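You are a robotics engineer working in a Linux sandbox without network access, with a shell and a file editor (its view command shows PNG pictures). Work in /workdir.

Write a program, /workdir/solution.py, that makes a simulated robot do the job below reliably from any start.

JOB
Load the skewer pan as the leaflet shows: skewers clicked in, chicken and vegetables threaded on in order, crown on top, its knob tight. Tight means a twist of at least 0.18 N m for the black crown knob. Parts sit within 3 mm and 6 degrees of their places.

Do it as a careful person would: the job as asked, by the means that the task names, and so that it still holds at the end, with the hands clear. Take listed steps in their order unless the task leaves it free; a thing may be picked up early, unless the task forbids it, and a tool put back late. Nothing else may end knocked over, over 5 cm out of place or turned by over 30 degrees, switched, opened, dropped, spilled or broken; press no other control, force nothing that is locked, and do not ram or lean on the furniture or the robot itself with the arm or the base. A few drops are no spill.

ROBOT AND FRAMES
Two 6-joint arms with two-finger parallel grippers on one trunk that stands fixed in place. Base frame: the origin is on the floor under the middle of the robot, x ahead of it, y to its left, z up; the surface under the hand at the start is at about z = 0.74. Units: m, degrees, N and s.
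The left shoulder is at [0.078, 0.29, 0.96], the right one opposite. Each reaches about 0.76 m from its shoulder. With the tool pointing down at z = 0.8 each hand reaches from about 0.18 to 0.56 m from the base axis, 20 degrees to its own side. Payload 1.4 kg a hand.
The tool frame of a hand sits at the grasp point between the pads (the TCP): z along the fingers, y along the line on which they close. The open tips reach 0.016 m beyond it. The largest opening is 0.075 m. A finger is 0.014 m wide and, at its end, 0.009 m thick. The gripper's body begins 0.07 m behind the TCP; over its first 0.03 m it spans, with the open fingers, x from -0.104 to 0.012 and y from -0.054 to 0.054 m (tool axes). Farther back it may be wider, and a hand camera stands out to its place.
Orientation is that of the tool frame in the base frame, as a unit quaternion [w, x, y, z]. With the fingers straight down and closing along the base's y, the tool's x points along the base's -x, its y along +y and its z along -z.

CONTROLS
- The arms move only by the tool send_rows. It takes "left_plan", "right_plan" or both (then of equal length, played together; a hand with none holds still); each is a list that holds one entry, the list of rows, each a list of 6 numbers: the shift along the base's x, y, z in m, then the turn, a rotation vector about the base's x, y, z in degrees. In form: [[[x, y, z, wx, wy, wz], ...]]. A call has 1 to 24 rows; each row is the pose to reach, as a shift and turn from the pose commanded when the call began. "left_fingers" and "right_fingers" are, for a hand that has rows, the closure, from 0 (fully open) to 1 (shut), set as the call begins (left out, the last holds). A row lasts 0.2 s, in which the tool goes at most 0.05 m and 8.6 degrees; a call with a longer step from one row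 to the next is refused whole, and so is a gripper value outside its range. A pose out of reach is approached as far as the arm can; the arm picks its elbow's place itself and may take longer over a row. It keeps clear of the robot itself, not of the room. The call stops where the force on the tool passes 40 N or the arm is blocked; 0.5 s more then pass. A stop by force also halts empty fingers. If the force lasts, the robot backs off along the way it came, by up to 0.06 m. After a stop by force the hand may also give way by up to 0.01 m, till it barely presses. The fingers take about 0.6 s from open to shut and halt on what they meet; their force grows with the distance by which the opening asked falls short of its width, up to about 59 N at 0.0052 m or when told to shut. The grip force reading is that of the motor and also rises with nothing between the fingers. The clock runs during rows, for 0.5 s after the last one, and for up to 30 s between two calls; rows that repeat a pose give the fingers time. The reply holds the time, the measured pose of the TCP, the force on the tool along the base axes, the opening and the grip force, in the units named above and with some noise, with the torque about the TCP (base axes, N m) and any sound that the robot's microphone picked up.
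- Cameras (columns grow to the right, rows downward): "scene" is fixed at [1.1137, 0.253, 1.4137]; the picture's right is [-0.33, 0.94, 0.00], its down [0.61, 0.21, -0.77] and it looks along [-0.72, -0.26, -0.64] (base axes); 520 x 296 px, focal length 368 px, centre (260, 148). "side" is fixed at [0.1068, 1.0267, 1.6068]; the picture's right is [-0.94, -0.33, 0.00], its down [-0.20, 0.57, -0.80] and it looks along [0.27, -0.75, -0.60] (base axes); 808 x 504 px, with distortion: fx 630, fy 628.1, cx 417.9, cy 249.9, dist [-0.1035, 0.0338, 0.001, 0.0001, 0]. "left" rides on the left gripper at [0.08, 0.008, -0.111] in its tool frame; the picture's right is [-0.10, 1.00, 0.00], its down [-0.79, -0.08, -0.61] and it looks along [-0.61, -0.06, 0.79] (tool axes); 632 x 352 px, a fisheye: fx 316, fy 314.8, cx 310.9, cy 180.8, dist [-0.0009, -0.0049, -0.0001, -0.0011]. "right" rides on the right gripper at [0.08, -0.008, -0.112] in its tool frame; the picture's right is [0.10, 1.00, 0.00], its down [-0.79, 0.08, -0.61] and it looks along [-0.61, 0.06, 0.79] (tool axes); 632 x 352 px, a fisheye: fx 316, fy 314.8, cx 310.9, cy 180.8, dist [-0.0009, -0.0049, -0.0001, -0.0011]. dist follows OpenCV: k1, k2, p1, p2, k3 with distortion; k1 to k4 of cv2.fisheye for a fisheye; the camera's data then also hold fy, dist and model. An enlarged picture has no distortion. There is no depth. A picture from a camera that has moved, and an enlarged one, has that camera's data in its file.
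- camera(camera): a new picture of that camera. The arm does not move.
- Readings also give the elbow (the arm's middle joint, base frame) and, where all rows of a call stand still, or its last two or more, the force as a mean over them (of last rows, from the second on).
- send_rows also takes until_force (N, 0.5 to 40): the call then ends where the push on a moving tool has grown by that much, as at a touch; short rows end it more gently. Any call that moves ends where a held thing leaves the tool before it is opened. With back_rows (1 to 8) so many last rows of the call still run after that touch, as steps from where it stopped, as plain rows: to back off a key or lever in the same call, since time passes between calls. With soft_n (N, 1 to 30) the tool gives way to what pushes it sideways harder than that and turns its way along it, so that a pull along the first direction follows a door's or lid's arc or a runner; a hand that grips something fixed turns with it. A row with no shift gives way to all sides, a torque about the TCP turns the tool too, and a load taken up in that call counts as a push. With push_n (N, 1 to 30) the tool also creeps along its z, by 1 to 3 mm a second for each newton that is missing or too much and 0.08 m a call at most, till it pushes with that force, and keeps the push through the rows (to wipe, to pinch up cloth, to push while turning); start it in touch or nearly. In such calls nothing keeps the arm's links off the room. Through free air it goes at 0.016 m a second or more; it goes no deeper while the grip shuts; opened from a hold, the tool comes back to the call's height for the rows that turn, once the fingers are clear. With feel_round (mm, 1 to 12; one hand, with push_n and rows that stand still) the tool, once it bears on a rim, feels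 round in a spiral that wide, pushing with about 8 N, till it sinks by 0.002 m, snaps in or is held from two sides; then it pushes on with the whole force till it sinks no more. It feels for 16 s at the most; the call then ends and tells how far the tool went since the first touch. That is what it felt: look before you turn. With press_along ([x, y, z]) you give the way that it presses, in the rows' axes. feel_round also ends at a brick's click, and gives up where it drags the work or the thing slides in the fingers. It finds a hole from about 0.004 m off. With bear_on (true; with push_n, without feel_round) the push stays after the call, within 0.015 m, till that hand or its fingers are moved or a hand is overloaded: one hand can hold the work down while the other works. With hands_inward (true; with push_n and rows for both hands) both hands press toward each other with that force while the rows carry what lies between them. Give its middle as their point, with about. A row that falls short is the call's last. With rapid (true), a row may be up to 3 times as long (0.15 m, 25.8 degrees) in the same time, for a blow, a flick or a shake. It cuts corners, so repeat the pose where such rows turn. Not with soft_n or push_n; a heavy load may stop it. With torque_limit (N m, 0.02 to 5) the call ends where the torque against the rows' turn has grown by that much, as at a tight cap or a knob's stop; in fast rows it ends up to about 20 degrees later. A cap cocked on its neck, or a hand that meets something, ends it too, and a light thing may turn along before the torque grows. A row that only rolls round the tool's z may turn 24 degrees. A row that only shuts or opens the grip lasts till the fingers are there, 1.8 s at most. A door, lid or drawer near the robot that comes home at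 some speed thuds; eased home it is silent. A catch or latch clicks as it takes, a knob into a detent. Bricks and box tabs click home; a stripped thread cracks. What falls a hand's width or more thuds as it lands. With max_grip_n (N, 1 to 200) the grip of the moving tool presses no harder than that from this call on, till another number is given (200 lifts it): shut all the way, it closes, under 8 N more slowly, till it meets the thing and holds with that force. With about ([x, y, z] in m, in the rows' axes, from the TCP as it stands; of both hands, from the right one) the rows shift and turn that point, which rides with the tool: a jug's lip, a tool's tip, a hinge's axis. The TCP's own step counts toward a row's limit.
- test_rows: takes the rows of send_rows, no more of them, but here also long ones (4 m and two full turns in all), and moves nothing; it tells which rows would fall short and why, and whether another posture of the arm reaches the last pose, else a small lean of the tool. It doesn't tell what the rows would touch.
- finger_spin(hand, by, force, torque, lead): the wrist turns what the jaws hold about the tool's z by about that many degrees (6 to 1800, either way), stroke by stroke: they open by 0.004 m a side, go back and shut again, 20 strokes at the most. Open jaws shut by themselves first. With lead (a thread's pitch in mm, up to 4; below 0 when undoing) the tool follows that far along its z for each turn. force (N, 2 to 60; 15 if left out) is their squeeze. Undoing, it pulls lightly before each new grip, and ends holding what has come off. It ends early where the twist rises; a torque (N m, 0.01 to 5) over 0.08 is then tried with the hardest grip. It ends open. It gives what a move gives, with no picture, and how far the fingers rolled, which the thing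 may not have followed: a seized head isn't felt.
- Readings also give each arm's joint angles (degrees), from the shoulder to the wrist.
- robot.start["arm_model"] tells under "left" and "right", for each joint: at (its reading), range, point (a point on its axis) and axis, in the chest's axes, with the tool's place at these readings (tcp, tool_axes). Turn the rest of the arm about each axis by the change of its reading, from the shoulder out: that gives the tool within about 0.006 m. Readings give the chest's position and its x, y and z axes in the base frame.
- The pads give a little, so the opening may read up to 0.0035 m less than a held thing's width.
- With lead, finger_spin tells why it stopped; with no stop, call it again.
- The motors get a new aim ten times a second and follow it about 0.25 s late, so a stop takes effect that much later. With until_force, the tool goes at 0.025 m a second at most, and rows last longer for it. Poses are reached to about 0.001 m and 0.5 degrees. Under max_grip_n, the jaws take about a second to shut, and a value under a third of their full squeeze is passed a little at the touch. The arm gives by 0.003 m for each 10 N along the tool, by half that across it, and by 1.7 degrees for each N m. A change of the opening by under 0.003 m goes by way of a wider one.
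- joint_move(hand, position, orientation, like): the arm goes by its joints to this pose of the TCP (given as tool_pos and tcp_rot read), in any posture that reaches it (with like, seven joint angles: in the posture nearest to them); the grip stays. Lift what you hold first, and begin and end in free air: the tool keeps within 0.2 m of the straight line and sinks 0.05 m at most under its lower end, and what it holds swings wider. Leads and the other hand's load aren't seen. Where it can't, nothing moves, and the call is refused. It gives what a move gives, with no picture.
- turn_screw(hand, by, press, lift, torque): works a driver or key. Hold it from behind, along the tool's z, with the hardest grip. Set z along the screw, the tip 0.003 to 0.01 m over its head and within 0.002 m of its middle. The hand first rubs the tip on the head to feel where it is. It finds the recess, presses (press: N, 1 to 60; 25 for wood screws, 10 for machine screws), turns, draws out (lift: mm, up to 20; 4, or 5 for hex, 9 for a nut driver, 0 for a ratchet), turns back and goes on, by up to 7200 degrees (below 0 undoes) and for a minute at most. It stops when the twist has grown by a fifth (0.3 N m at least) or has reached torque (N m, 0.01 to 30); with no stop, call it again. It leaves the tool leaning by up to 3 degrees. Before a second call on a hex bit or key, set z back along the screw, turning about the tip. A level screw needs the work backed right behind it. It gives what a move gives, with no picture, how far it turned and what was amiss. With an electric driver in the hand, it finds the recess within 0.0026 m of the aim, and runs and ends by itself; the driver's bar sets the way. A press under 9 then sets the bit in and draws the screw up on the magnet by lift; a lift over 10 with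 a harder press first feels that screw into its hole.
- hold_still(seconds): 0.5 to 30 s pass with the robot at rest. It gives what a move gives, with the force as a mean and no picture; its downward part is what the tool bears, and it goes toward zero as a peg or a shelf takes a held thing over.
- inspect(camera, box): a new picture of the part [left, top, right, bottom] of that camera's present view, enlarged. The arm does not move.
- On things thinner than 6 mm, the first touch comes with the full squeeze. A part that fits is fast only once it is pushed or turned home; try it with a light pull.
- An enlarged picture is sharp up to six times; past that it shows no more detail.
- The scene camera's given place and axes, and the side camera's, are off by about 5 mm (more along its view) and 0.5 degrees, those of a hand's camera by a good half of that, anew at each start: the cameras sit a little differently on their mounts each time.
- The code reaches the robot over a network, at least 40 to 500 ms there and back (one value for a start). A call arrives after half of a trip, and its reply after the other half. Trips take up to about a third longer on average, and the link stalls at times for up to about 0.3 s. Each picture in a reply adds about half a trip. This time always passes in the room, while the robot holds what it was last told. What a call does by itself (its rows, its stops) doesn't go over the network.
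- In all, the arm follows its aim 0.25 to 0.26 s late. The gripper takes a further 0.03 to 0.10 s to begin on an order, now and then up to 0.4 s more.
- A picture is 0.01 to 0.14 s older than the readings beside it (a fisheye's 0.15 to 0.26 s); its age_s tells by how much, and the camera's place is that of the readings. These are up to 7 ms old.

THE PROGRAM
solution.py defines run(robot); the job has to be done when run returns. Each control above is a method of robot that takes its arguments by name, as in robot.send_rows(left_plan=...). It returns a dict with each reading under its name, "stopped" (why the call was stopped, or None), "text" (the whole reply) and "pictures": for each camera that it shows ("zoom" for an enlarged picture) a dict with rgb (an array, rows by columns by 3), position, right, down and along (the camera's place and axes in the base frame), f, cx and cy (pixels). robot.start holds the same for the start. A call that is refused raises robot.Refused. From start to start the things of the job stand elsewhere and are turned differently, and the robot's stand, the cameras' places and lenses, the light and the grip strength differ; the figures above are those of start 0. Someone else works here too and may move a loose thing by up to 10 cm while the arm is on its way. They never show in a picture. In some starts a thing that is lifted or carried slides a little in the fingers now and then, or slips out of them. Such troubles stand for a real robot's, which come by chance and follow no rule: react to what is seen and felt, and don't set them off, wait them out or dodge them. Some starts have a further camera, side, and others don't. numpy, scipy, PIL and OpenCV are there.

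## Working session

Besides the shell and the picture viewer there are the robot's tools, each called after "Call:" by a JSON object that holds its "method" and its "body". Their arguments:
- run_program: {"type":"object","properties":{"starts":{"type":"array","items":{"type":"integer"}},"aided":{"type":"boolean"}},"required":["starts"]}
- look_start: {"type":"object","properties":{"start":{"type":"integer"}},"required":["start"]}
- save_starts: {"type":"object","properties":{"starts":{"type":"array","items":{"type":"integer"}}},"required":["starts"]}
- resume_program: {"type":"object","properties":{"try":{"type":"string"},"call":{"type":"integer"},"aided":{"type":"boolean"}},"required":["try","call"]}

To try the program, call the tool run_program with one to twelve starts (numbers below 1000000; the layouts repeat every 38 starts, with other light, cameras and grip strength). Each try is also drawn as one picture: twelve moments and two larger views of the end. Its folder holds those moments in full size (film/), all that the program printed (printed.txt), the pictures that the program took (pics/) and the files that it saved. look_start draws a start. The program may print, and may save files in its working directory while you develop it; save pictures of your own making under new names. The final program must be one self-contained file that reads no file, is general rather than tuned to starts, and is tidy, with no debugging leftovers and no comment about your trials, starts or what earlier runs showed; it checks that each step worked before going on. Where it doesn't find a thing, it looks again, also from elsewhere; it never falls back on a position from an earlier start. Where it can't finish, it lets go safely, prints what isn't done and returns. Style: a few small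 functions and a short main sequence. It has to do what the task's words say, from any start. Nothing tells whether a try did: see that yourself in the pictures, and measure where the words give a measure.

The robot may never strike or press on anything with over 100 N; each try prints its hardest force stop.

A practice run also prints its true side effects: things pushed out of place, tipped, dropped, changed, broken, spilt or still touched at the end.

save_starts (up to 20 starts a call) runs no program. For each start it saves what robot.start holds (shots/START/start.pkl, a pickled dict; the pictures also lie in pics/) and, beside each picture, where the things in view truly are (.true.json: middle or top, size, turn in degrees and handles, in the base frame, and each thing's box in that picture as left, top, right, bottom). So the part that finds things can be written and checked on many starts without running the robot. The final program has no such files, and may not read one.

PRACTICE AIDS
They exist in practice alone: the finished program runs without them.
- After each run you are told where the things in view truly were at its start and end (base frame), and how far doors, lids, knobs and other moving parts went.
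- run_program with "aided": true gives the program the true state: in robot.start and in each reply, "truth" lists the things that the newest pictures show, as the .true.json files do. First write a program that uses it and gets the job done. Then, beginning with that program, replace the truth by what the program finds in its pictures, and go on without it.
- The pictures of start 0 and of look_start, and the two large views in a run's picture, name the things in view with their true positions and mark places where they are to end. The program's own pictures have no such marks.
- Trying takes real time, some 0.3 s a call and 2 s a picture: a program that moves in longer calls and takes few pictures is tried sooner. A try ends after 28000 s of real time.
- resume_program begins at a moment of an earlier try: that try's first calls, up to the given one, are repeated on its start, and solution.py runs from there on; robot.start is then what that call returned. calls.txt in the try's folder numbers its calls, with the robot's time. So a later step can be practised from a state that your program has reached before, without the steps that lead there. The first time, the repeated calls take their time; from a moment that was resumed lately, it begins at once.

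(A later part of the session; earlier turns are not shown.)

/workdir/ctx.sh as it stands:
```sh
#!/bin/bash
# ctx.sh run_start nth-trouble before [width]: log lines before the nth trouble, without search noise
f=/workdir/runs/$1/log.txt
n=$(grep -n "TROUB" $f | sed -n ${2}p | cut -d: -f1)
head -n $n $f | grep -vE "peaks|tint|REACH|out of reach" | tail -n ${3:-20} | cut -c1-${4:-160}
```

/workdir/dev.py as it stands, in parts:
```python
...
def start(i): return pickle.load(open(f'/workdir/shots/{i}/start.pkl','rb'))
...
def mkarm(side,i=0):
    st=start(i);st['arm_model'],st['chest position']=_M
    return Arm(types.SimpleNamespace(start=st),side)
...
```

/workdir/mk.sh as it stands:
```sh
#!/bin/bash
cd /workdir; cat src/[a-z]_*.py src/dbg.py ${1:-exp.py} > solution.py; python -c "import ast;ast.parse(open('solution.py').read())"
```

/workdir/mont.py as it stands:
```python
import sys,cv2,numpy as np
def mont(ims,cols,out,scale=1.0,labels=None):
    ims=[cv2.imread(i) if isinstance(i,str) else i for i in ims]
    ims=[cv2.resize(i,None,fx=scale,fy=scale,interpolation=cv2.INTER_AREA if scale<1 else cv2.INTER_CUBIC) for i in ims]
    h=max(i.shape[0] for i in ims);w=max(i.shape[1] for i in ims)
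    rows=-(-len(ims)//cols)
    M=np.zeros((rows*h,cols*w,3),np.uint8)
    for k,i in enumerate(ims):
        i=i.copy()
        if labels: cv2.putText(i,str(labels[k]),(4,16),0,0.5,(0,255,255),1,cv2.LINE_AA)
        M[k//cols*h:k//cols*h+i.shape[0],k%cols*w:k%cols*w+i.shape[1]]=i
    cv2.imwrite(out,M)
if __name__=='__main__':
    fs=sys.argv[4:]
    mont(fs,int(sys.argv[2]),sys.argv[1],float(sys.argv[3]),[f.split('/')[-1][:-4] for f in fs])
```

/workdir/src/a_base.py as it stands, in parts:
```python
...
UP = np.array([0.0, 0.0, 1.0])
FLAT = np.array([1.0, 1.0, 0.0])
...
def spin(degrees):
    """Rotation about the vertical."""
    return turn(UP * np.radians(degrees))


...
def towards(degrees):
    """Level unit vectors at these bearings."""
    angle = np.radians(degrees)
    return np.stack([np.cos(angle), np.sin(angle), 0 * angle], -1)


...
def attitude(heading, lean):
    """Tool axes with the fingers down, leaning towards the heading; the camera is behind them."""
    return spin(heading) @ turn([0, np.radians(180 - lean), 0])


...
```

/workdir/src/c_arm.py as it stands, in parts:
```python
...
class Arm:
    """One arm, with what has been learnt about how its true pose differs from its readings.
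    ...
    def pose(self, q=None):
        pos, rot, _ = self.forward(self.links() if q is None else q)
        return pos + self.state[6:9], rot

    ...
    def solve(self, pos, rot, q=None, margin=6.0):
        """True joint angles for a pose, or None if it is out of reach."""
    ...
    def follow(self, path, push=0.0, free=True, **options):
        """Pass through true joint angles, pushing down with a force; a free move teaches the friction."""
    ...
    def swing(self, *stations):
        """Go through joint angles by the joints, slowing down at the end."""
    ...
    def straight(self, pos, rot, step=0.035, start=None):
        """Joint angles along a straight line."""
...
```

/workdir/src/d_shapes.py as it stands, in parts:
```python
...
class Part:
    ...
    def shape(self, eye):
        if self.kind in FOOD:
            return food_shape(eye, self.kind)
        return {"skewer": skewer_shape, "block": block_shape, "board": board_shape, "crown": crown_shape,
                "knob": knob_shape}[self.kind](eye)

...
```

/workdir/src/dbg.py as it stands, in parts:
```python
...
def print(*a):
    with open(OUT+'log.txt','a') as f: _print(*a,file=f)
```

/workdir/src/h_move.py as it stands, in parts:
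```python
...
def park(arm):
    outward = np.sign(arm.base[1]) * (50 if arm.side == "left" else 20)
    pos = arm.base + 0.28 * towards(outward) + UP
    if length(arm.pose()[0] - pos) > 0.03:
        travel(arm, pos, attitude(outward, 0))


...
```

```bash
cd /workdir && F='plan|grasp|lifted|hold|TROUB|SOUND.*(heard|stopped)|seated|drop'; c(){ ./ctx.sh $1 $2 400 ${4:-135} | grep -E "$F" | tail -n $3; echo; }; c 029_start4 3 6; c 029_start4 4 6;  c 029_start4 5 8; c 029_start6 3 7; c 029_start9 1 12;  c 029_start9 4 6; c 029_start11 2 7; c 029_start11 3 9; c 029_start12 3 12
```

```text
plan squash [(-10, 7)]
  grasp t 450.1 err [1.2 0.6 2.2] [ 0.5 -0.2 -0.1] F [2.5, -0.2, 4.1] gap 0.0721 []
  lifted t 454.7 p [181.6 -28.5 801.0] F [2.2, -0.8, -5.9] gap 0.0466 []
plan deliver [(-10, -91)]
   SOUND 319 ['stopped in row 4 (right hand): the held thing left the tool; the commanded pose is now the measured one']
TROUBLE Looking again, as the right arm was stopped: stopped in row 4 (right hand): the held thing left the tool; the commanded pose is

TROUBLE Looking again, as the right arm was stopped: stopped in row 4 (right hand): the held thing left the tool; the commanded pose is
  seated False 0.00 [0.0 0.0 0.0] t 485.8 p [ 305.1 -211.5  999.5] F [7.7, -0.1, 4.2] gap 0.0357 []
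plan squash [(15, 156)]
  grasp t 626.7 err [ 9.6 11.2 10.3] [ 1.8 -1.4 -0.1] F [2.2, -1.2, 4.1] gap 0.0717 []
   SOUND 455 ['stopped in row 1 (right hand): the held thing left the tool; the commanded pose is now the measured one']
TROUBLE Looking again, as the right arm was stopped: stopped in row 1 (right hand): the held thing left the tool; the commanded pose is

  lifted t 798.9 p [269.0 -19.9 800.1] F [0.0, -1.7, -4.2] gap 0.0483 []
plan deliver [(25, 13)]
  hold t 807.6 off [-3.0  1.1 12.1] tilt [0.5 0.6] in hand [ 5.2 -1.6 19.2] F [12.5, 2.7, 1.7] gap 0.0483
  hold t 809.5 off [-0.6  0.2  7.7] tilt [-0.1  0.3] in hand [ 5.5 -1.7 18.8] F [8.3, 3.4, -0.4] gap 0.0483
  hold t 813.7 off [ -0.2   1.7 -33.2] tilt [0.8 0.2] in hand [ 5.6 -1.6 18.8] F [-2.8, 1.4, 2.5] gap 0.048
  drop 0.038 t 813.7 p [ 526.2 -182.4  883.8] F [-2.8, 1.4, 2.5] gap 0.048 []
  seated False 0.00 [0.0 0.0 0.0] t 819.1 p [ 529.5 -184.7  838.5] F [-4.9, -0.6, 6.5] gap 0.0636 []
TROUBLE Looking again, as the squash is not seen in its place

  seated False 0.00 [0.0 0.0 0.0] t 593.1 p [ 371.8 -220.1 1000.0] F [8.7, 0.7, 4.1] gap 0.0535 []
plan pass left[0.4 0.0 0.8] [(25, -15), (25, -44)]
  grasp t 703.2 err [-0.2  1.3  8.3] [-0.0 -0.7  0.0] F [1.0, 0.1, 3.0] gap 0.0617 []
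  grasp t 704.7 err [-2.9  1.8  4.3] [0.1 0.1 0.2] F [-14.9, 4.1, 2.0] gap 0.0617 []
  grasp t 706.3 err [-3.9  2.1  2.4] [0.1 0.3 0.4] F [-5.5, 2.1, 1.8] gap 0.0617 []
   SOUND 450 ['stopped in row 1 (left hand): the held thing left the tool; the commanded pose is now the measured one']
TROUBLE Looking again, as the left arm was stopped: stopped in row 1 (left hand): the held thing left the tool; the commanded pose is n

  hold t 529.6 off [ 4.4 -1.4 10.0] tilt [-1.9 -1.6] in hand [ 6.2  2.7 12.8] F [0.1, -1.8, 4.1] gap 0.0376
  hold t 531.7 off [ 4.5 -1.2 10.6] tilt [-0.6 -0.4] in hand [ 5.7  2.2 12.3] F [-5.4, -2.2, -1.5] gap 0.0376
  hold t 534.0 off [ 2.1 -1.2 13.0] tilt [-1.3  1.0] in hand [ 5.8  1.4 12.3] F [9.5, -1.0, 0.9] gap 0.0376
  hold t 536.3 off [ 3.3 -0.7 11.8] tilt [-1.1  1.4] in hand [ 5.7  1.0 12.4] F [-1.6, 0.7, 5.5] gap 0.0376
  hold t 540.2 off [ 9.2  0.9 -1.2] tilt [-3.7  2.0] in hand [ 5.2  0.8 12.1] F [-5.0, 1.8, 14.5] gap 0.0376
  hold t 545.4 off [-2.7 -2.1 17.2] tilt [-0.1  0.1] in hand [ 5.2  0.7 11.8] F [5.8, 1.6, 3.9] gap 0.0376
  hold t 548.6 off [-0.9 -2.6 17.7] tilt [-0.8  0.5] in hand [ 5.0  0.2 11.6] F [-5.9, -3.0, 12.4] gap 0.0376
  hold t 550.4 off [ 1.4 -2.6 18.1] tilt [-1.0  0.9] in hand [ 4.8  0.4 11.3] F [-7.7, -2.7, 10.5] gap 0.0377
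  hold t 553.1 off [8.7 1.0 8.2] tilt [-1.5  0.0] in hand [ 5.5  0.4 11.9] F [1.5, 1.7, 4.0] gap 0.0377
  hold t 556.0 off [ 6.7  1.6 12.8] tilt [-2.2  0.6] in hand [ 4.9  0.5 11.2] F [7.1, 0.8, -1.8] gap 0.0377
  hold t 560.3 off [19.0  2.0 -8.1] tilt [-5.2  0.8] in hand [ 4.5  0.7 10.8] F [0.1, 2.0, 5.4] gap 0.0377
TROUBLE Looking again, as the chicken does not go on

  grasp t 1497.7 err [-1.7  1.5  2.8] [-0.1  0.2  0.1] F [1.3, -0.7, 4.0] gap 0.0682 []
  lifted t 1502.8 p [406.9 323.4 795.6] F [-0.4, -0.8, -5.5] gap 0.0423 []
plan courgette [(25, 46)]
  grasp t 1530.5 err [ 0.3 -1.2 -0.9] [-0.0 -0.2 -0.1] F [0.1, -1.3, 3.9] gap 0.068 []
   SOUND 904 ['stopped in row 5 (right hand): the held thing left the tool; the commanded pose is now the measured one']
TROUBLE Looking again, as the right arm was stopped: stopped in row 5 (right hand): the held thing left the tool; the commanded pose is

  hold t 779.5 off [0.2 1.2 7.2] tilt [0.1 0.3] in hand [ 8.0 -0.1 19.5] F [0.8, 1.2, 3.5] gap 0.0332
  hold t 783.6 off [  0.3   0.9 -22.3] tilt [-0.1  0.3] in hand [ 8.0 -0.1 19.5] F [-0.4, 1.4, 4.7] gap 0.0332
  drop 0.006 t 783.6 p [ 451.3 -251.3  895.9] F [-0.4, 1.4, 4.7] gap 0.0332 []
  seated True 0.83 [-0.4 -0.1  0.3] t 789.0 p [ 450.1 -251.3  844.4] F [-1.1, 0.7, 3.2] gap 0.0491 []
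plan courgette [(40, 58)]
   SOUND 476 ['stopped in row 3 (right hand): the force on the tool passed its limit at 40 N (the readings are from after the stop); th
TROUBLE Looking again, as the right arm was stopped: stopped in row 3 (right hand): the force on the tool passed its limit at 40 N (the

  hold t 1286.7 off [ 1.1  0.7 12.8] tilt [-8.5  0.2] in hand [21.6 -1.3 11.6] F [10.1, 1.6, -0.7] gap 0.0377
  hold t 1290.5 off [-2.9  0.6  3.5] tilt [ 0.2 -0.1] in hand [21.8 -1.4 11.9] F [-11.2, -2.2, -2.3] gap 0.0377
  hold t 1293.8 off [  5.7   1.2 -16.1] tilt [-2.3 -0.5] in hand [21.9 -1.2 12.1] F [0.5, 1.1, 4.8] gap 0.0377
  hold t 1298.9 off [-5.9  1.2 17.7] tilt [13.8 -0.9] in hand [25.1 -1.3  5.2] F [9.6, 3.6, 0.4] gap 0.0377
  hold t 1303.2 off [0.9 0.7 6.6] tilt [-0.6 -0.3] in hand [25.3 -1.4  5.4] F [10.4, 2.8, -0.8] gap 0.0377
  hold t 1306.7 off [  3.4   0.5 -21.8] tilt [-2.3  0.1] in hand [24.7 -1.6  5.0] F [-0.4, -0.4, 4.6] gap 0.0377
  drop 0.020 t 1306.7 p [ 557.8 -193.8  899.6] F [-0.4, -0.4, 4.6] gap 0.0377 []
  seated False 0.00 [0.0 0.0 0.0] t 1311.5 p [ 557.7 -192.9  884.6] F [0.5, 0.4, 5.5] gap 0.0535 []
TROUBLE Looking again, as the chicken is not seen in its place

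  hold t 1084.3 off [ 1.2 -0.4  6.8] tilt [ 0.8 -2.8] in hand [ 4.1 -0.3 15.6] F [0.8, -0.9, 4.6] gap 0.0413
  hold t 1088.0 off [ 10.5   2.2 -11.2] tilt [-1.2 -7.6] in hand [ 4.3 -0.7 15.8] F [1.5, -1.5, 4.6] gap 0.0413
  hold t 1093.2 off [-0.2 -0.0 13.1] tilt [ 0.7 -1.9] in hand [ 4.5 -0.4 15.9] F [0.5, -0.6, 3.3] gap 0.0413
  hold t 1095.4 off [ 0.6 -0.1  8.0] tilt [ 0.5 -1.3] in hand [ 4.4  0.1 15.9] F [0.2, -0.5, 4.0] gap 0.0413
  hold t 1099.3 off [ 9.3  3.5 -9.8] tilt [-2.8 -2.2] in hand [ 4.3  0.4 16.0] F [1.1, -0.5, 5.4] gap 0.0413
  hold t 1104.2 off [-1.4  0.5 13.0] tilt [ 0.2 -0.6] in hand [ 4.5  0.6 16.0] F [7.6, 5.2, -0.4] gap 0.0413
  hold t 1106.3 off [-0.6 -0.7  8.8] tilt [-0.3 -0.7] in hand [ 4.4  0.5 15.9] F [0.9, -0.2, 4.4] gap 0.0413
  hold t 1110.1 off [ 7.7  3.2 -7.0] tilt [-2.8 -1.2] in hand [ 4.4  0.8 15.8] F [-0.1, -1.7, 7.3] gap 0.0413
  hold t 1115.0 off [ 0.8  1.4 13.7] tilt [-0.1 -0.1] in hand [ 4.5  0.9 15.8] F [7.5, 4.1, -0.9] gap 0.0413
  hold t 1117.1 off [0.9 1.2 6.8] tilt [0.0 0.3] in hand [ 4.4  0.8 15.9] F [-0.6, 0.8, 4.1] gap 0.0413
  hold t 1120.8 off [  9.9   3.1 -10.6] tilt [-3.0 -1.3] in hand [ 4.4  0.8 15.9] F [-0.5, 1.0, 5.9] gap 0.0413
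TROUBLE Looking again, as the courgette does not go on
```

```bash
cd /workdir && cat > tm.py <<'E'
# tm.py run_start cols size n1 n2 ... : montage of numbered overlays, each cut to a square of that size
import sys,glob,cv2
from mont import mont
run,cols,size=sys.argv[1],int(sys.argv[2]),int(sys.argv[3]);ims=[]
for a in sys.argv[4:]:
    r,n=(a.split(':') if ':' in a else (run,a))
    im=cv2.imread(glob.glob('/workdir/runs/%s/t%03d_*.jpg'%(r,int(n)))[0]);h,w=im.shape[:2]
    ims.append(cv2.resize(im[:,(w-h)//2:(w+h)//2],(size,size),interpolation=cv2.INTER_AREA))
mont(ims,cols,'/workdir/pics/m.png')
E
g(){ grep -B${3:-3} "$2" runs/029_start$1/log.txt | cut -c1-100; }; g 12 "hold t 1084.3"; g 12 "hold t 1088.0"; g 9 "hold t 536.3"; g 9 "hold t 540.2";g 4 "hold t 813.7"; g 4 "t 819.1"; g 11 "hold t 1306.7"; g 11 "SOUND 476" 8
```

```text
  [535] courgette 0.45 [ 467.1 -122.8  904.0] [ -0.0   0.3 -29.1]
  [536] face 0.48 [ 467.0 -122.7  904.2] [  2.6   1.6 -29.0]
  [537] pan 0.88 [ 505.6 -170.0  739.9] [ -0.0  -0.0 -80.1]
  hold t 1084.3 off [ 1.2 -0.4  6.8] tilt [ 0.8 -2.8] in hand [ 4.1 -0.3 15.6] F [0.8, -0.9, 4.6] ga
  [538] courgette 0.57 [ 475.9 -119.3  884.9] [  4.3  -0.7 -29.5]
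  [539] face 0.50 [ 475.8 -119.3  885.2] [  7.7   0.9 -29.5]
  [540] pan 0.87 [ 504.8 -169.0  739.0] [ -0.1   0.1 -79.9]
  hold t 1088.0 off [ 10.5   2.2 -11.2] tilt [-1.2 -7.6] in hand [ 4.3 -0.7 15.8] F [1.5, -1.5, 4.6]
  [273] chicken 0.58 [ 480.8 -274.2  908.8] [ -0.2  -0.5 -61.2]
  [274] face 0.45 [ 480.9 -274.3  909.6] [ -0.7  -1.8 -61.2]
  [275] pan 0.80 [ 526.4 -312.0  740.3] [ -0.0  -0.0 -68.2]
  hold t 536.3 off [ 3.3 -0.7 11.8] tilt [-1.1  1.4] in hand [ 5.7  1.0 12.4] F [-1.6, 0.7, 5.5] gap
  [276] chicken 0.45 [ 486.3 -272.8  893.5] [  0.4  -2.9 -61.3]
  [277] face 0.49 [ 486.3 -272.8  894.9] [  0.0  -4.3 -61.3]
  [278] pan 0.82 [ 525.3 -312.2  738.6] [ -0.1   0.1 -68.2]
  hold t 540.2 off [ 9.2  0.9 -1.2] tilt [-3.7  2.0] in hand [ 5.2  0.8 12.1] F [-5.0, 1.8, 14.5] ga
  [521] squash 0.86 [ 529.3 -181.4  864.2] [  -1.0    0.3 -142.0]
  [522] face 0.86 [ 529.0 -181.5  864.3] [  -1.0    0.0 -142.0]
  [523] pan 0.22 [ 463.5 -177.0  739.1] [ -0.2   0.2 -93.9]
  hold t 813.7 off [ -0.2   1.7 -33.2] tilt [0.8 0.2] in hand [ 5.6 -1.6 18.8] F [-2.8, 1.4, 2.5] ga
  drop 0.038 t 813.7 p [ 526.2 -182.4  883.8] F [-2.8, 1.4, 2.5] gap 0.048 []
  [524] squash 0.18 [ 527.7 -182.2  771.6] [-0.5 -0.4 -0.0]
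  [525] face 0.18 [ 527.3 -181.1  771.5] [-2.1 -1.0  0.0]
  seated False 0.00 [0.0 0.0 0.0] t 819.1 p [ 529.5 -184.7  838.5] F [-4.9, -0.6, 6.5] gap 0.0636 []
  [795] chicken 0.56 [ 549.4 -195.4  873.7] [  1.2  -1.1 -84.8]
  [796] face 0.55 [ 549.3 -195.6  874.7] [  1.5  -1.9 -84.8]
  [797] pan 0.52 [ 483.5 -197.9  739.2] [ -0.1   0.1 -88.4]
  hold t 1306.7 off [  3.4   0.5 -21.8] tilt [-2.3  0.1] in hand [24.7 -1.6  5.0] F [-0.4, -0.4, 4.6
  drop 0.006 t 783.6 p [ 451.3 -251.3  895.9] F [-0.4, 1.4, 4.7] gap 0.0332 []
  [446] carrot 0.86 [ 455.2 -251.9  816.6] [ 0.1 -0.3  0.0]
  [447] face 0.80 [ 454.9 -252.1  816.8] [ 0.2 -0.5  0.0]
  seated True 0.83 [-0.4 -0.1  0.3] t 789.0 p [ 450.1 -251.3  844.4] F [-1.1, 0.7, 3.2] gap 0.0491 [
STEP courgette on skewer 2 792.1
plan courgette [(40, 58)]
  [448] courgette 0.87 [401.1 248.1 756.8] [ 4.0 -1.0 -0.2]
  [449] face 0.97 [401.1 248.2 757.3] [ 1.4 -0.2 -0.2]
   SOUND 476 ['stopped in row 3 (right hand): the force on the tool passed its limit at 40 N (the re
```

```bash
cd /workdir && python tm.py 029_start12 4 330 536 537 539 029_start9:274 029_start9:277 029_start4:523 029_start4:524 029_start11:796; sed -n '/STEP courgette on skewer 2 792/,/TROUB/p' runs/029_start11/log.txt | cut -c1-400 | tail -2;  grep -A3 "hold t 807.6" runs/029_start4/log.txt | cut -c1-100
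```

```text
   SOUND 476 ['stopped in row 3 (right hand): the force on the tool passed its limit at 40 N (the readings are from after the stop); the commanded pose is now the measured one']
TROUBLE Looking again, as the right arm was stopped: stopped in row 3 (right hand): the force on the tool passed its limit at 40 N (the readings are from after the stop); the commanded pose is now the measured one
  hold t 807.6 off [-3.0  1.1 12.1] tilt [0.5 0.6] in hand [ 5.2 -1.6 19.2] F [12.5, 2.7, 1.7] gap 0
  [518] squash 0.93 [ 529.0 -182.9  905.0] [   0.1   -0.2 -141.7]
  [519] face 0.99 [ 528.5 -183.1  905.2] [  -0.0   -0.4 -141.7]
  [520] pan 0.32 [ 466.0 -177.3  739.7] [ -0.1   0.1 -93.9]
```

View /workdir/pics/m.png

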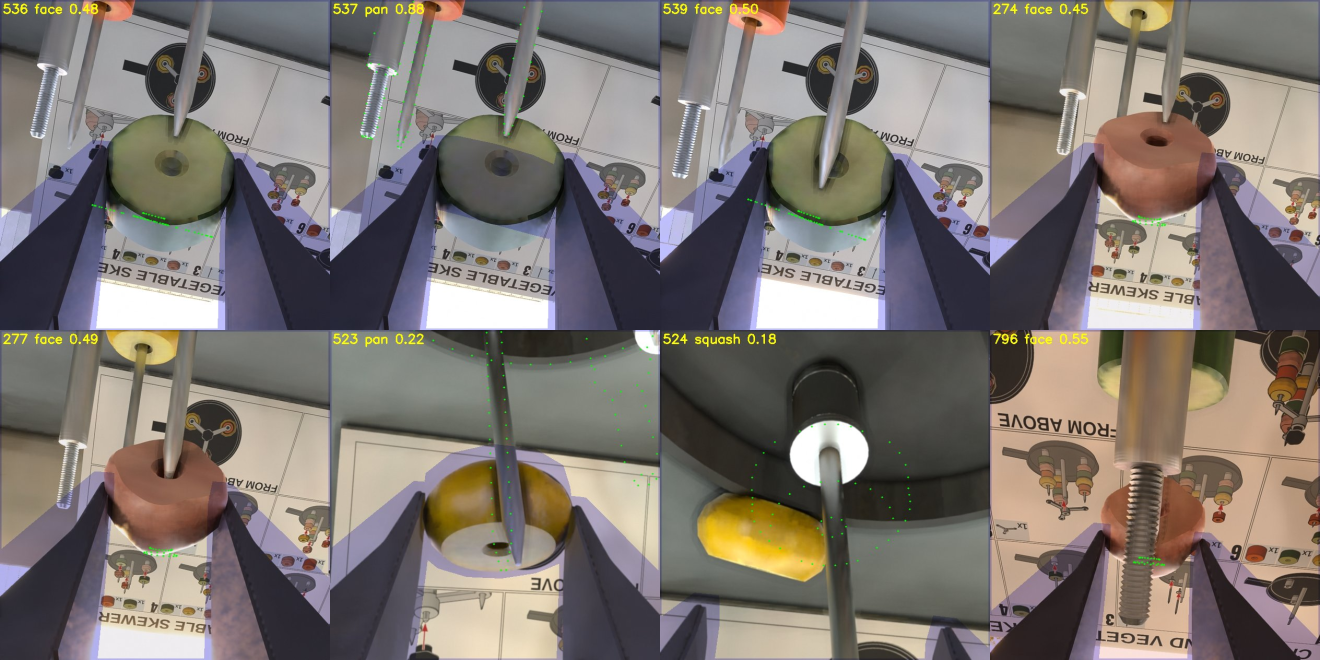

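```bash
cd /workdir && ep(){ n=$(grep -n "$2" runs/029_start$1/log.txt | head -1 | cut -d: -f1); s=$(head -n $n runs/029_start$1/log.txt | grep -n "^plan deliver" | tail -1 | cut -d: -f1); sed -n "$((s-4)),\$p" runs/029_start$1/log.txt | head -${3:-22} | cut -c1-120; echo; }; ep 12 "hold t 1084.3" 24; ep 9 "hold t 536.3" 24; ep 11 "hold t 1306.7" 16; ep 4 "hold t 807.6" 12
```

```text
  [495] courgette 0.78 [608.0 124.0 744.4] [ 0.0 -0.2  0.0]
  [496] face 0.70 [608.1 124.2 744.6] [ 0.5 -0.3  0.0]
  grasp t 1045.8 err [ 0.1 -2.3 -1.6] [-0.0  0.3 -0.3] F [-14.5, -12.7, 3.3] gap 0.0679 []
  lifted t 1051.1 p [605.3 117.2 796.9] F [0.6, -0.5, -4.7] gap 0.043 []
plan deliver [(44, 8)]
  [497] courgette 0.80 [ 467.6 -123.6  930.0] [ -0.3  -0.2 -29.2]
  [498] face 0.70 [ 467.7 -123.7  930.0] [ -0.2  -0.4 -29.2]
  [499] pan 0.70 [ 506.4 -170.8  739.9] [ -0.0   0.0 -80.0]
  [500] courgette 0.85 [ 466.8 -123.5  912.3] [ -0.4   0.2 -29.2]
  [501] face 0.69 [ 466.8 -123.2  912.2] [ -0.5   0.1 -29.2]
  [502] pan 0.88 [ 506.4 -170.0  740.3] [  0.0  -0.0 -79.9]
  hold t 1058.1 off [ 0.5 -0.5 14.5] tilt [0.3 0.5] in hand [ 5.8  0.1 16.3] F [-0.5, 0.1, 4.9] gap 0.043
  [503] courgette 0.98 [ 467.0 -123.5  905.9] [ -0.5   0.4 -29.2]
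  [504] face 0.70 [ 467.1 -123.6  905.7] [ -0.5   0.0 -29.2]
  [505] pan 0.93 [ 505.9 -170.7  739.8] [ -0.1  -0.0 -80.0]
  hold t 1060.2 off [ 1.0 -0.5  8.5] tilt [0.1 0.4] in hand [ 5.4  0.1 16.8] F [-0.3, 0.3, 4.1] gap 0.043
  [506] courgette 0.58 [ 474.8 -120.2  883.4] [  1.7  -2.0 -29.4]
  [507] face 0.49 [ 474.9 -119.9  885.3] [ -0.1   0.2 -29.4]
  [508] courgette 0.45 [ 474.0 -118.7  884.1] [  0.2   0.6 -29.4]
  [509] face 0.54 [ 474.2 -118.8  885.5] [ -0.8   2.1 -29.4]
  [510] courgette 0.49 [ 475.7 -120.6  883.3] [  1.2  -5.1 -29.5]
  [511] face 0.39 [ 475.7 -119.9  885.4] [ -0.5  -2.4 -29.4]
  [512] courgette 0.48 [ 472.6 -117.4  885.5] [ -2.6   5.3 -29.3]
  [513] face 0.55 [ 472.6 -117.4  885.9] [ -2.5   3.6 -29.4]

  [200] chicken 0.89 [320.5 270.4 747.3] [ 0.1  1.2 -0.4]
  [201] face 0.46 [321.0 270.7 749.4] [-0.1  2.3 -0.4]
  grasp t 458.8 err [ 3.4 -0.7  1.6] [-0.2 -0.0 -0.0] F [0.9, -0.4, 4.7] gap 0.062 []
  lifted t 463.1 p [327.9 268.1 813.2] F [-0.6, 1.4, -5.2] gap 0.0378 []
plan deliver [(42, 6)]
  [202] chicken 0.88 [ 475.2 -273.4  921.1] [ -0.8   0.2 -60.5]
  [203] face 0.86 [ 475.1 -273.7  920.7] [ -1.0   0.5 -60.5]
  [204] pan 0.70 [ 527.3 -311.8  741.2] [  0.1  -0.1 -68.4]
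  [205] chicken 0.92 [ 477.5 -271.6  910.1] [ -0.4   0.2 -61.1]
  [206] face 0.71 [ 477.5 -271.9  910.0] [ -0.2   0.1 -61.1]
  [207] pan 0.84 [ 525.5 -312.6  740.1] [ -0.1   0.0 -68.2]
  hold t 472.8 off [ 0.6  2.2 12.2] tilt [0.1 0.0] in hand [13.1  0.6 18.4] F [-1.2, 1.8, 2.8] gap 0.0378
  [208] chicken 0.88 [ 476.5 -271.8  902.1] [ -0.4  -0.0 -60.8]
  [209] face 0.71 [ 476.4 -271.9  901.9] [ -0.5  -0.1 -60.8]
  [210] pan 0.89 [ 525.8 -311.9  739.9] [  0.1   0.1 -68.3]
  hold t 475.2 off [-0.7  1.7  4.3] tilt [0.1 0.5] in hand [12.8  0.5 18.7] F [-0.5, 1.8, 3.3] gap 0.0378
  [211] chicken 0.51 [ 486.9 -272.3  891.1] [  1.3  -3.3 -60.6]
  [212] face 0.27 [ 487.4 -271.8  894.9] [ -0.2  -2.3 -60.6]
  [213] chicken 0.50 [ 486.3 -273.6  891.7] [  2.5  -4.7 -60.6]
  [214] face 0.20 [ 486.7 -273.8  895.0] [  2.6  -4.0 -60.6]
  [215] chicken 0.43 [ 485.7 -271.7  880.4] [  7.1 -10.0 -60.2]
  [216] face 0.07 [ 485.7 -272.3  880.0] [  8.3  -9.5 -60.3]
  [217] chicken 0.49 [ 482.3 -273.3  892.0] [ -2.3   2.3 -60.9]
  [218] face 0.27 [ 482.8 -272.8  896.1] [ -2.9   3.1 -60.9]

  [663] chicken 0.95 [310.1 310.7 753.3] [0.1 0.9 0.0]
  [664] face 0.70 [310.7 310.9 755.3] [1.4 1.7 0.0]
  grasp t 1215.6 err [2.5 1.2 2.8] [ 0.6 -0.2 -0.3] F [6.9, 12.9, -3.8] gap 0.0621 []
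  lifted t 1222.0 p [314.8 310.9 825.0] F [-0.8, -2.0, -4.8] gap 0.0377 []
plan deliver [(45, -1)]
  [665] chicken 0.78 [ 547.0 -193.6  922.6] [ -1.3   0.1 -85.0]
  [666] face 0.81 [ 547.3 -193.3  924.3] [ -0.7  -1.3 -85.1]
  [667] pan 0.80 [ 484.6 -198.1  740.3] [ -0.0  -0.0 -88.2]
  [668] chicken 0.76 [ 545.6 -193.6  905.2] [ -1.5   0.5 -84.8]
  [669] face 0.69 [ 546.0 -194.3  907.1] [ -0.4   1.0 -84.8]
  [670] pan 0.82 [ 484.2 -197.9  739.8] [ -0.0   0.0 -88.3]
  hold t 1231.1 off [-0.2  1.6  9.7] tilt [ 0.9 -0.4] in hand [14.0 -1.1 18.4] F [0.6, 0.5, 3.2] gap 0.0377
  [671] chicken 0.77 [ 546.2 -196.2  901.8] [ -1.0   0.2 -85.2]
  [672] face 0.68 [ 546.6 -196.7  903.6] [ -0.1   0.1 -85.2]
  [673] pan 0.84 [ 484.1 -196.6  739.8] [  0.0   0.0 -88.2]
  hold t 1233.3 off [ 0.4 -1.9  6.3] tilt [0.1 0.0] in hand [13.8 -1.4 18.6] F [9.6, 4.5, -0.5] gap 0.0377

  [510] squash 0.66 [265.6 -17.3 743.3] [1.9 7.4 0.7]
  [511] face 0.88 [265.7 -17.1 743.2] [ 3.0 -1.5  0.9]
  grasp t 794.6 err [ 1.5 -0.5  0.6] [-0.5  0.2  0.2] F [1.5, -1.1, 3.7] gap 0.0722 []
  lifted t 798.9 p [269.0 -19.9 800.1] F [0.0, -1.7, -4.2] gap 0.0483 []
plan deliver [(25, 13)]
  [512] squash 0.95 [ 528.4 -177.2  928.2] [  -0.2   -0.0 -142.5]
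  [513] face 0.72 [ 528.5 -177.8  928.3] [  -0.3   -0.6 -142.5]
  [514] pan 0.46 [ 469.6 -183.7  740.7] [ -0.1  -0.6 -92.1]
  [515] squash 1.00 [ 526.6 -182.1  909.3] [  -0.7   -0.1 -141.9]
  [516] face 0.99 [ 526.2 -182.2  909.6] [  -0.9   -0.6 -141.9]
  [517] pan 0.24 [ 465.9 -177.2  739.6] [ -0.1   0.2 -93.9]
  hold t 807.6 off [-3.0  1.1 12.1] tilt [0.5 0.6] in hand [ 5.2 -1.6 19.2] F [12.5, 2.7, 1.7] gap 0.0483
```

```bash
cd /workdir && cat > st2.py <<'E'
import re,glob,sys,numpy as np
np.set_printoptions(precision=1,suppress=True,linewidth=200)
def vec(s): return np.array([float(x) for x in re.findall(r'-?\d+\.\d+',s)])
R=[]
for f in sorted(glob.glob('runs/%s_start*/log.txt'%sys.argv[1])):
    kind=None;holds=[];lean=head=0
    for l in open(f):
        if l.startswith('STEP'): kind=l.split()[1]
        m=re.match(r'plan deliver \[\((-?\d+), (-?\d+)',l)
        if m: lean,head=int(m.group(1)),int(m.group(2));holds=[]
        if l.startswith('  hold'): holds.append(vec(re.search(r'off \[(.*?)\]',l).group(1)))
        if l.startswith('  seated True') and holds and holds[-1][2]<-12:
            h=np.radians(head);a=np.array([[np.cos(h),np.sin(h)],[-np.sin(h),np.cos(h)]])
            R.append((kind,lean,*(a@holds[-1][:2]),*(a@holds[-2][:2]),holds[-1][2],len(holds)));holds=[]
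for k in ('courgette','squash','chicken','carrot'):
    for lo,hi in ((-30,12),(12,22),(22,32),(32,60)):
        v=np.array([r[2:] for r in R if r[0]==k and lo<r[1]<=hi])
        if len(v): print(k,(lo,hi),len(v),'along',np.sort(v[:,0]),'across sd %.1f'%v[:,1].std(),'holds',v[:,5].astype(int))
E
python st2.py 029; grep -A2 "STEP knob" runs/029_start7/log.txt | grep plan; grep "plan deliver" runs/029_start7/log.txt | tail -4; sed -n '/STEP knob/,/TROUB/p' runs/029_start7/log.txt | grep hold | head -24 | cut -c1-125
```

```text
courgette (-30, 12) 6 along [-0.8 -0.8  0.2  1.   1.2  1.2] across sd 0.5 holds [3 3 3 6 3 3]
courgette (12, 22) 4 along [-1.3 -0.6 -0.2  0.9] across sd 0.6 holds [6 3 3 4]
courgette (22, 32) 3 along [-0.5 -0.5  0.2] across sd 0.3 holds [3 5 6]
courgette (32, 60) 6 along [-0.8 -0.6 -0.5 -0.4  0.6  2.5] across sd 0.7 holds [3 6 3 3 3 3]
squash (-30, 12) 4 along [-2.1 -1.3 -1.2 -1.1] across sd 0.4 holds [7 3 6 4]
squash (12, 22) 6 along [-1.4 -1.4 -1.4 -1.  -0.6 -0.2] across sd 0.3 holds [3 3 4 3 3 3]
squash (22, 32) 5 along [-1.6 -1.5 -0.6 -0.4 -0.2] across sd 0.1 holds [4 3 6 3 6]
squash (32, 60) 1 along [-0.7] across sd 0.0 holds [3]
chicken (-30, 12) 2 along [-2.8 -0.9] across sd 0.1 holds [4 3]
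chicken (12, 22) 5 along [-2.  -2.  -1.6 -1.5  1.4] across sd 1.0 holds [8 6 6 6 9]
chicken (22, 32) 6 along [-3.4 -1.6 -1.4 -1.3 -0.8  0.1] across sd 0.4 holds [3 6 3 4 3 7]
chicken (32, 60) 6 along [-2.8 -2.6 -2.4 -2.  -1.6 -1.6] across sd 0.7 holds [10  4  3  5  6 12]
carrot (-30, 12) 3 along [-0.2  0.1  0.1] across sd 0.6 holds [4 3 3]
carrot (12, 22) 5 along [-1.  -0.8 -0.1  0.1  0.2] across sd 0.2 holds [3 6 4 3 3]
carrot (22, 32) 4 along [-0.7 -0.   0.1  0.5] across sd 0.6 holds [ 3  3  3 15]
carrot (32, 60) 2 along [-0.3  0.4] across sd 0.1 holds [3 5]
plan knob [(20, 38)]
plan knob [(20, 39)]
plan knob [(20, 53)]
plan knob [(20, 53)]
plan knob [(20, 52)]
plan deliver [(19, 12)]
plan deliver [(19, 13)]
plan deliver [(19, 12)]
plan deliver [(19, 12)]
  hold t 1292.9 off [-0.6  4.3  4.0] tilt [ 1.6 -0.3] in hand [ 4.4  0.4 24.1] F [-5.2, -1.9, 0.6] gap 0.0312
  hold t 1295.0 off [1.0 3.8 7.8] tilt [ 0.3 -0.6] in hand [ 4.7  0.5 23.7] F [17.7, 3.9, 3.9] gap 0.0312
  hold t 1296.8 off [1.4 3.2 7.7] tilt [ 0.4 -0.4] in hand [ 4.9  0.5 23.4] F [16.2, 3.8, 4.2] gap 0.0312
  hold t 1299.0 off [2.2 2.9 8.9] tilt [-0.0 -0.4] in hand [ 5.0  0.5 23.3] F [17.2, 3.2, 3.7] gap 0.0312
  hold t 1300.7 off [1.0 2.6 8.7] tilt [ 0.1 -0.4] in hand [ 5.0  0.5 23.3] F [18.0, 2.7, 4.4] gap 0.0312
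  hold t 1303.0 off [-1.7  1.8  1.7] tilt [-0.2 -0.3] in hand [ 5.1  0.5 23.2] F [15.8, 2.4, 4.3] gap 0.0312
  hold t 1306.8 off [-2.9  0.4 16.3] tilt [ 0.3 -0.1] in hand [ 5.0  0.5 23.3] F [12.2, 2.4, 1.8] gap 0.0312
  hold t 1308.8 off [-1.1  0.4  7.8] tilt [-0.1 -0.2] in hand [ 5.1  0.5 23.2] F [13.5, 2.3, 2.2] gap 0.0312
  hold t 1310.5 off [-2.5  0.0  2.7] tilt [ 0.5 -0.0] in hand [ 5.1  0.5 23.2] F [-15.4, -2.6, -5.8] gap 0.0312
  hold t 1312.3 off [-2.7 -0.3  5.6] tilt [ 0.5 -0.0] in hand [ 5.1  0.5 23.2] F [2.9, 1.0, -3.1] gap 0.0312
  hold t 1314.0 off [ 2.3  0.4 12.6] tilt [-1.2 -0.3] in hand [ 5.0  0.5 23.3] F [8.3, 1.7, -0.3] gap 0.0312
  hold t 1316.5 off [ 0.3 -0.0  0.7] tilt [-0.7 -0.3] in hand [ 5.0  0.5 23.2] F [15.0, 3.6, 4.4] gap 0.0312
  hold t 1320.1 off [ 1.0 -0.1 15.9] tilt [-0.2 -0.0] in hand [ 5.0  0.5 23.3] F [16.8, 1.9, 4.7] gap 0.0312
  hold t 1321.6 off [ 2.0  0.2 10.3] tilt [-0.3 -0.0] in hand [ 5.0  0.4 23.3] F [16.2, 2.5, 4.8] gap 0.0312
  hold t 1323.2 off [1.4 0.3 8.9] tilt [-0.3 -0.1] in hand [ 5.0  0.5 23.3] F [17.2, 2.5, 4.2] gap 0.0312
  hold t 1325.5 off [0.7 0.3 0.3] tilt [-0.3 -0.1] in hand [ 5.0  0.5 23.3] F [15.4, 1.9, 4.2] gap 0.0312
  hold t 1329.1 off [ 1.7  0.3 17.0] tilt [-0.4  0.0] in hand [ 5.0  0.4 23.3] F [13.8, 1.6, 2.6] gap 0.0312
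  hold t 1331.2 off [0.8 0.3 9.5] tilt [-0.3 -0.1] in hand [ 5.0  0.4 23.3] F [17.8, 2.7, 3.5] gap 0.0312
  hold t 1333.4 off [-0.5 -0.6 -2.3] tilt [-0.9 -0.1] in hand [ 4.8  0.3 23.3] F [16.7, 3.0, 3.7] gap 0.0314
  hold t 1336.8 off [-3.4  1.1 13.2] tilt [-0.6 -0.6] in hand [ 4.6  0.2 23.4] F [-16.6, -2.0, -5.2] gap 0.0314
  hold t 1338.6 off [-3.1  0.6  6.1] tilt [-0.1 -0.3] in hand [ 4.5  0.2 23.5] F [-14.9, -2.5, -5.5] gap 0.0314
  hold t 1340.4 off [-2.2  0.6  6.6] tilt [-0.2 -0.3] in hand [ 4.5  0.2 23.6] F [-17.2, -2.0, -5.6] gap 0.0314
  hold t 1342.0 off [-1.7  0.5  8.0] tilt [-0.3 -0.2] in hand [ 4.4  0.2 23.7] F [-17.6, -2.8, -5.9] gap 0.0314
  hold t 1343.8 off [-1.7  0.4  7.9] tilt [-0.3 -0.1] in hand [ 4.4  0.1 23.8] F [-16.4, -1.8, -6.0] gap 0.0314
```

```bash
cd /workdir
cat > exp.py <<'E'

def run(robot):
    arm=Arm(robot,'right');left=Arm(robot,'left');park(left);out=[];rng=np.random.default_rng(int(abs(robot.start['right_tool_pos'][0])*1e4))
    for k in range(6):
        arm.swing(arm.solve(arm.base+(0.3+0.15*(k%2))*towards(40.*(k%3)-10)+UP*(1.04-.04*(k%2)),attitude(20*k-20,20),arm.middle))
    for r,lean,sw in ((.40,10,30),(.46,15,-40),(.50,20,0),(.50,30,20),(.55,35,0)):
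        pos=arm.base+r*towards(15.)+UP*.96;rot=attitude(15+sw,lean)
        arm.swing(arm.solve(pos+UP*.03,rot,arm.middle))
        for mode in range(4):
            for rep in range(6):
                p=pos+rng.normal(0,.0015,3)*FLAT
                h=(.012,.012,.02,.02)[mode]
                up=arm.straight(p+UP*h,rot)[-1];qs=arm.straight(p,rot,.0041 if mode%2 else .011,start=up)
                arm.follow([up-[.5,0,0,0,1,1],up]+qs,free=False)
                a=arm.pose()[0]-p
                arm.follow(arm.straight(p-UP*.012,rot,.0041 if mode%2 else .013,start=qs[-1]),free=False)
                b=arm.pose()[0]-p+UP*.012
                out.append((r,lean,mode,arm.q[2],*(a@spin(15)),*(b@spin(15))))
    pickle.dump(out,open('o.pkl','wb'));print(arm.friction*100)
E
./mk.sh
```

```text
(no output)
```

Call:
{"method": "run_program", "body": {"starts": [5,7], "aided": true}}

```text
start 5: the program crashed; ended at 118 s after 56 calls; force stops 0; side effects: none; picture: runs/031_start5/film.png
truly, at the start (base frame, m): skewer pan middle [0.559, -0.137, 0.821], turned -89.0 degrees; squash round middle [0.395, 0.093, 0.761], turned -63.0 degrees; chicken chunk middle [0.464, 0.118, 0.761], turned 90.0 degrees; courgette round middle [0.438, 0.216, 0.761], turned -170.0 degrees; carrot round middle [0.553, 0.229, 0.761], turned -67.0 degrees; courgette round middle [0.519, 0.419, 0.751], turned -103.0 degrees; chicken chunk middle [0.287, 0.265, 0.751], turned 11.0 degrees; courgette round middle [0.29, 0.347, 0.751], turned -79.0 degrees; squash round middle [0.433, 0.347, 0.761], turned 117.0 degrees; carrot round middle [0.274, 0.074, 0.751], turned 82.0 degrees; chicken chunk middle [0.445, 0.421, 0.751], turned 26.0 degrees; carrot round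 middle [0.551, 0.322, 0.761], turned -172.0 degrees; squash round middle [0.606, 0.058, 0.751], turned 2.0 degrees; three-armed crown middle [0.343, -0.302, 0.749], turned -83.0 degrees; steel skewer middle [0.347, -0.043, 0.823], turned -91.0 degrees; steel skewer middle [0.347, -0.088, 0.823], turned -91.0 degrees
truly, at the end (base frame, m): skewer pan middle [0.559, -0.137, 0.821], turned -89.0 degrees; squash round middle [0.395, 0.093, 0.761], turned -63.0 degrees; chicken chunk middle [0.464, 0.118, 0.761], turned 90.0 degrees; courgette round middle [0.438, 0.216, 0.761], turned -170.0 degrees; carrot round middle [0.553, 0.229, 0.761], turned -67.0 degrees; courgette round middle [0.519, 0.419, 0.751], turned -103.0 degrees; chicken chunk middle [0.287, 0.265, 0.751], turned 11.0 degrees; courgette round middle [0.29, 0.347, 0.751], turned -79.0 degrees; squash round middle [0.433, 0.347, 0.761], turned 117.0 degrees; carrot round middle [0.274, 0.074, 0.751], turned 82.0 degrees; chicken chunk middle [0.445, 0.421, 0.751], turned 26.0 degrees; carrot round middle [0.551, 0.322, 0.761], turned -172.0 degrees; squash round middle [0.606, 0.058, 0.751], turned 2.0 degrees; three-armed crown middle [0.343, -0.302, 0.749], turned -83.0 degrees; steel skewer middle [0.347, -0.043, 0.823], turned -91.0 degrees; steel skewer middle [0.347, -0.088, 0.823], turned -91.0 degrees
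Traceback (most recent call last):
  File "solution.py", line 1614, in run
    arm.swing(arm.solve(pos+UP*.03,rot,arm.middle))
    ~~~~~~~~~^^^^^^^^^^^^^^^^^^^^^^^^^^^^^^^^^^^^^^
  File "solution.py", line 366, in swing
    count = int(np.abs(q - path[-1]).max() / 6.5) + 1
                       ~~^~~~~~~~~~
TypeError: unsupported operand type(s) for -: 'NoneType' and 'float'

start 7: the program crashed; ended at 101 s after 56 calls; force stops 0; side effects: none; picture: runs/031_start7/film.png
truly, at the start (base frame, m): skewer pan middle [0.593, -0.192, 0.821], turned -98.0 degrees; squash round middle [0.345, 0.058, 0.757], turned 32.0 degrees; chicken chunk middle [0.52, 0.071, 0.761], turned -114.0 degrees; courgette round middle [0.615, 0.202, 0.751], turned 37.0 degrees; carrot round middle [0.384, 0.361, 0.751], turned -146.0 degrees; courgette round middle [0.513, 0.171, 0.761], turned 139.0 degrees; chicken chunk middle [0.666, 0.29, 0.751], turned 164.0 degrees; courgette round middle [0.405, 0.288, 0.761], turned -103.0 degrees; squash round middle [0.676, 0.081, 0.751], turned -174.0 degrees; carrot round middle [0.633, -0.01, 0.751], turned -167.0 degrees; chicken chunk middle [0.32, 0.253, 0.751], turned -40.0 degrees; carrot round middle [0.469, 0.375, 0.751], turned -140.0 degrees; squash round middle [0.544, 0.274, 0.761], turned -88.0 degrees; three-armed crown middle [0.385, -0.346, 0.749], turned -90.0 degrees; steel skewer middle [0.382, -0.099, 0.823], turned -75.0 degrees; steel skewer middle [0.394, -0.143, 0.823], turned -75.0 degrees
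truly, at the end (base frame, m): skewer pan middle [0.593, -0.192, 0.821], turned -98.0 degrees; squash round middle [0.345, 0.058, 0.757], turned 32.0 degrees; chicken chunk middle [0.52, 0.071, 0.761], turned -114.0 degrees; courgette round middle [0.615, 0.202, 0.751], turned 37.0 degrees; carrot round middle [0.384, 0.361, 0.751], turned -146.0 degrees; courgette round middle [0.513, 0.171, 0.761], turned 139.0 degrees; chicken chunk middle [0.666, 0.29, 0.751], turned 164.0 degrees; courgette round middle [0.405, 0.288, 0.761], turned -103.0 degrees; squash round middle [0.676, 0.081, 0.751], turned -174.0 degrees; carrot round middle [0.633, -0.01, 0.751], turned -167.0 degrees; chicken chunk middle [0.32, 0.253, 0.751], turned -40.0 degrees; carrot round middle [0.469, 0.375, 0.751], turned -140.0 degrees; squash round middle [0.544, 0.274, 0.761], turned -88.0 degrees; three-armed crown middle [0.385, -0.346, 0.749], turned -90.0 degrees; steel skewer middle [0.382, -0.099, 0.823], turned -75.0 degrees; steel skewer middle [0.394, -0.143, 0.823], turned -75.0 degrees
Traceback (most recent call last):
  File "solution.py", line 1614, in run
    arm.swing(arm.solve(pos+UP*.03,rot,arm.middle))
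    ~~~~~~~~~^^^^^^^^^^^^^^^^^^^^^^^^^^^^^^^^^^^^^^
  File "solution.py", line 366, in swing
    count = int(np.abs(q - path[-1]).max() / 6.5) + 1
                       ~~^~~~~~~~~~
TypeError: unsupported operand type(s) for -: 'NoneType' and 'float'
```

```bash
cd /workdir && sed -i 's/((.40,10,30),(.46,15,-40),(.50,20,0),(.50,30,20),(.55,35,0))/((.38,10,30),(.42,20,-30),(.47,20,0),(.48,30,20),(.54,35,0))/; s/arm.swing(arm.solve(pos+UP\*.03,rot,arm.middle))/arm.swing(arm.solve(pos+UP*.015,rot,arm.middle,0))/' exp.py && ./mk.sh && python - <<'E'
from dev import *
arm=mkarm('right')
for r,lean,sw in ((.38,10,30),(.42,20,-30),(.47,20,0),(.48,30,20),(.54,35,0)): print(arm.solve(arm.base+r*towards(15.)+UP*.985,attitude(15+sw,lean),arm.middle,0))
print('j4 at z=.93 by lean (rows) and radius .40...60')
for lean in range(0,50,5): print(lean,[int(q[2]) if (q:=arm.solve(arm.base+r*towards(15.)+UP*.93,attitude(15,lean),arm.middle,0)) is not None else 0 for r in np.arange(.40,.61,.02)])
E
```

```text
[ 16.04  24.80  72.31  74.12  85.18 -28.58]
[ 16.09  25.55  71.81  65.32 100.18  29.55]
[14.99 38.29 52.19 69.51 90.00  0.00]
[ 12.97  30.05  67.55  54.24  79.20 -19.30]
[14.99 40.03 53.64 51.33 90.00  0.00]
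j4 at z=.93 by lean (rows) and radius .40...60
0 [61, 49, 0, 0, 0, 0, 0, 0, 0, 0, 0]
5 [69, 60, 49, 32, 0, 0, 0, 0, 0, 0, 0]
10 [77, 70, 61, 50, 33, 0, 0, 0, 0, 0, 0]
15 [85, 78, 70, 62, 51, 35, 0, 0, 0, 0, 0]
20 [92, 86, 79, 71, 63, 52, 37, 0, 0, 0, 0]
25 [99, 93, 87, 80, 73, 64, 54, 40, 0, 0, 0]
30 [105, 100, 94, 88, 82, 74, 66, 56, 43, 0, 0]
35 [112, 107, 101, 96, 90, 83, 76, 67, 58, 45, 0]
40 [118, 113, 108, 103, 97, 91, 84, 77, 69, 59, 47]
45 [124, 119, 114, 109, 104, 98, 92, 85, 78, 70, 61]
```

Call:
{"method": "run_program", "body": {"starts": [7], "aided": true}}

```text
start 7: the program ran to its end; ended at 411 s after 252 calls; force stops 0; side effects: none; picture: runs/032_start7/film.png
truly, at the start (base frame, m): skewer pan middle [0.593, -0.192, 0.821], turned -98.0 degrees; squash round middle [0.345, 0.058, 0.757], turned 32.0 degrees; chicken chunk middle [0.52, 0.071, 0.761], turned -114.0 degrees; courgette round middle [0.615, 0.202, 0.751], turned 37.0 degrees; carrot round middle [0.384, 0.361, 0.751], turned -146.0 degrees; courgette round middle [0.513, 0.171, 0.761], turned 139.0 degrees; chicken chunk middle [0.666, 0.29, 0.751], turned 164.0 degrees; courgette round middle [0.405, 0.288, 0.761], turned -103.0 degrees; squash round middle [0.676, 0.081, 0.751], turned -174.0 degrees; carrot round middle [0.633, -0.01, 0.751], turned -167.0 degrees; chicken chunk middle [0.32, 0.253, 0.751], turned -40.0 degrees; carrot round middle [0.469, 0.375, 0.751], turned -140.0 degrees; squash round middle [0.544, 0.274, 0.761], turned -88.0 degrees; three-armed crown middle [0.385, -0.346, 0.749], turned -90.0 degrees; steel skewer middle [0.382, -0.099, 0.823], turned -75.0 degrees; steel skewer middle [0.394, -0.143, 0.823],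 turned -75.0 degrees
truly, at the end (base frame, m): skewer pan middle [0.593, -0.192, 0.821], turned -98.0 degrees; squash round middle [0.345, 0.058, 0.757], turned 32.0 degrees; chicken chunk middle [0.52, 0.071, 0.761], turned -114.0 degrees; courgette round middle [0.615, 0.202, 0.751], turned 37.0 degrees; carrot round middle [0.384, 0.361, 0.751], turned -146.0 degrees; courgette round middle [0.513, 0.171, 0.761], turned 139.0 degrees; chicken chunk middle [0.666, 0.29, 0.751], turned 164.0 degrees; courgette round middle [0.405, 0.288, 0.761], turned -103.0 degrees; squash round middle [0.676, 0.081, 0.751], turned -174.0 degrees; carrot round middle [0.633, -0.01, 0.751], turned -167.0 degrees; chicken chunk middle [0.32, 0.253, 0.751], turned -40.0 degrees; carrot round middle [0.469, 0.375, 0.751], turned -140.0 degrees; squash round middle [0.544, 0.274, 0.761], turned -88.0 degrees; three-armed crown middle [0.385, -0.346, 0.749], turned -90.0 degrees; steel skewer middle [0.382, -0.099, 0.823], turned -75.0 degrees; steel skewer middle [0.394, -0.143, 0.823], turned -75.0 degrees
```

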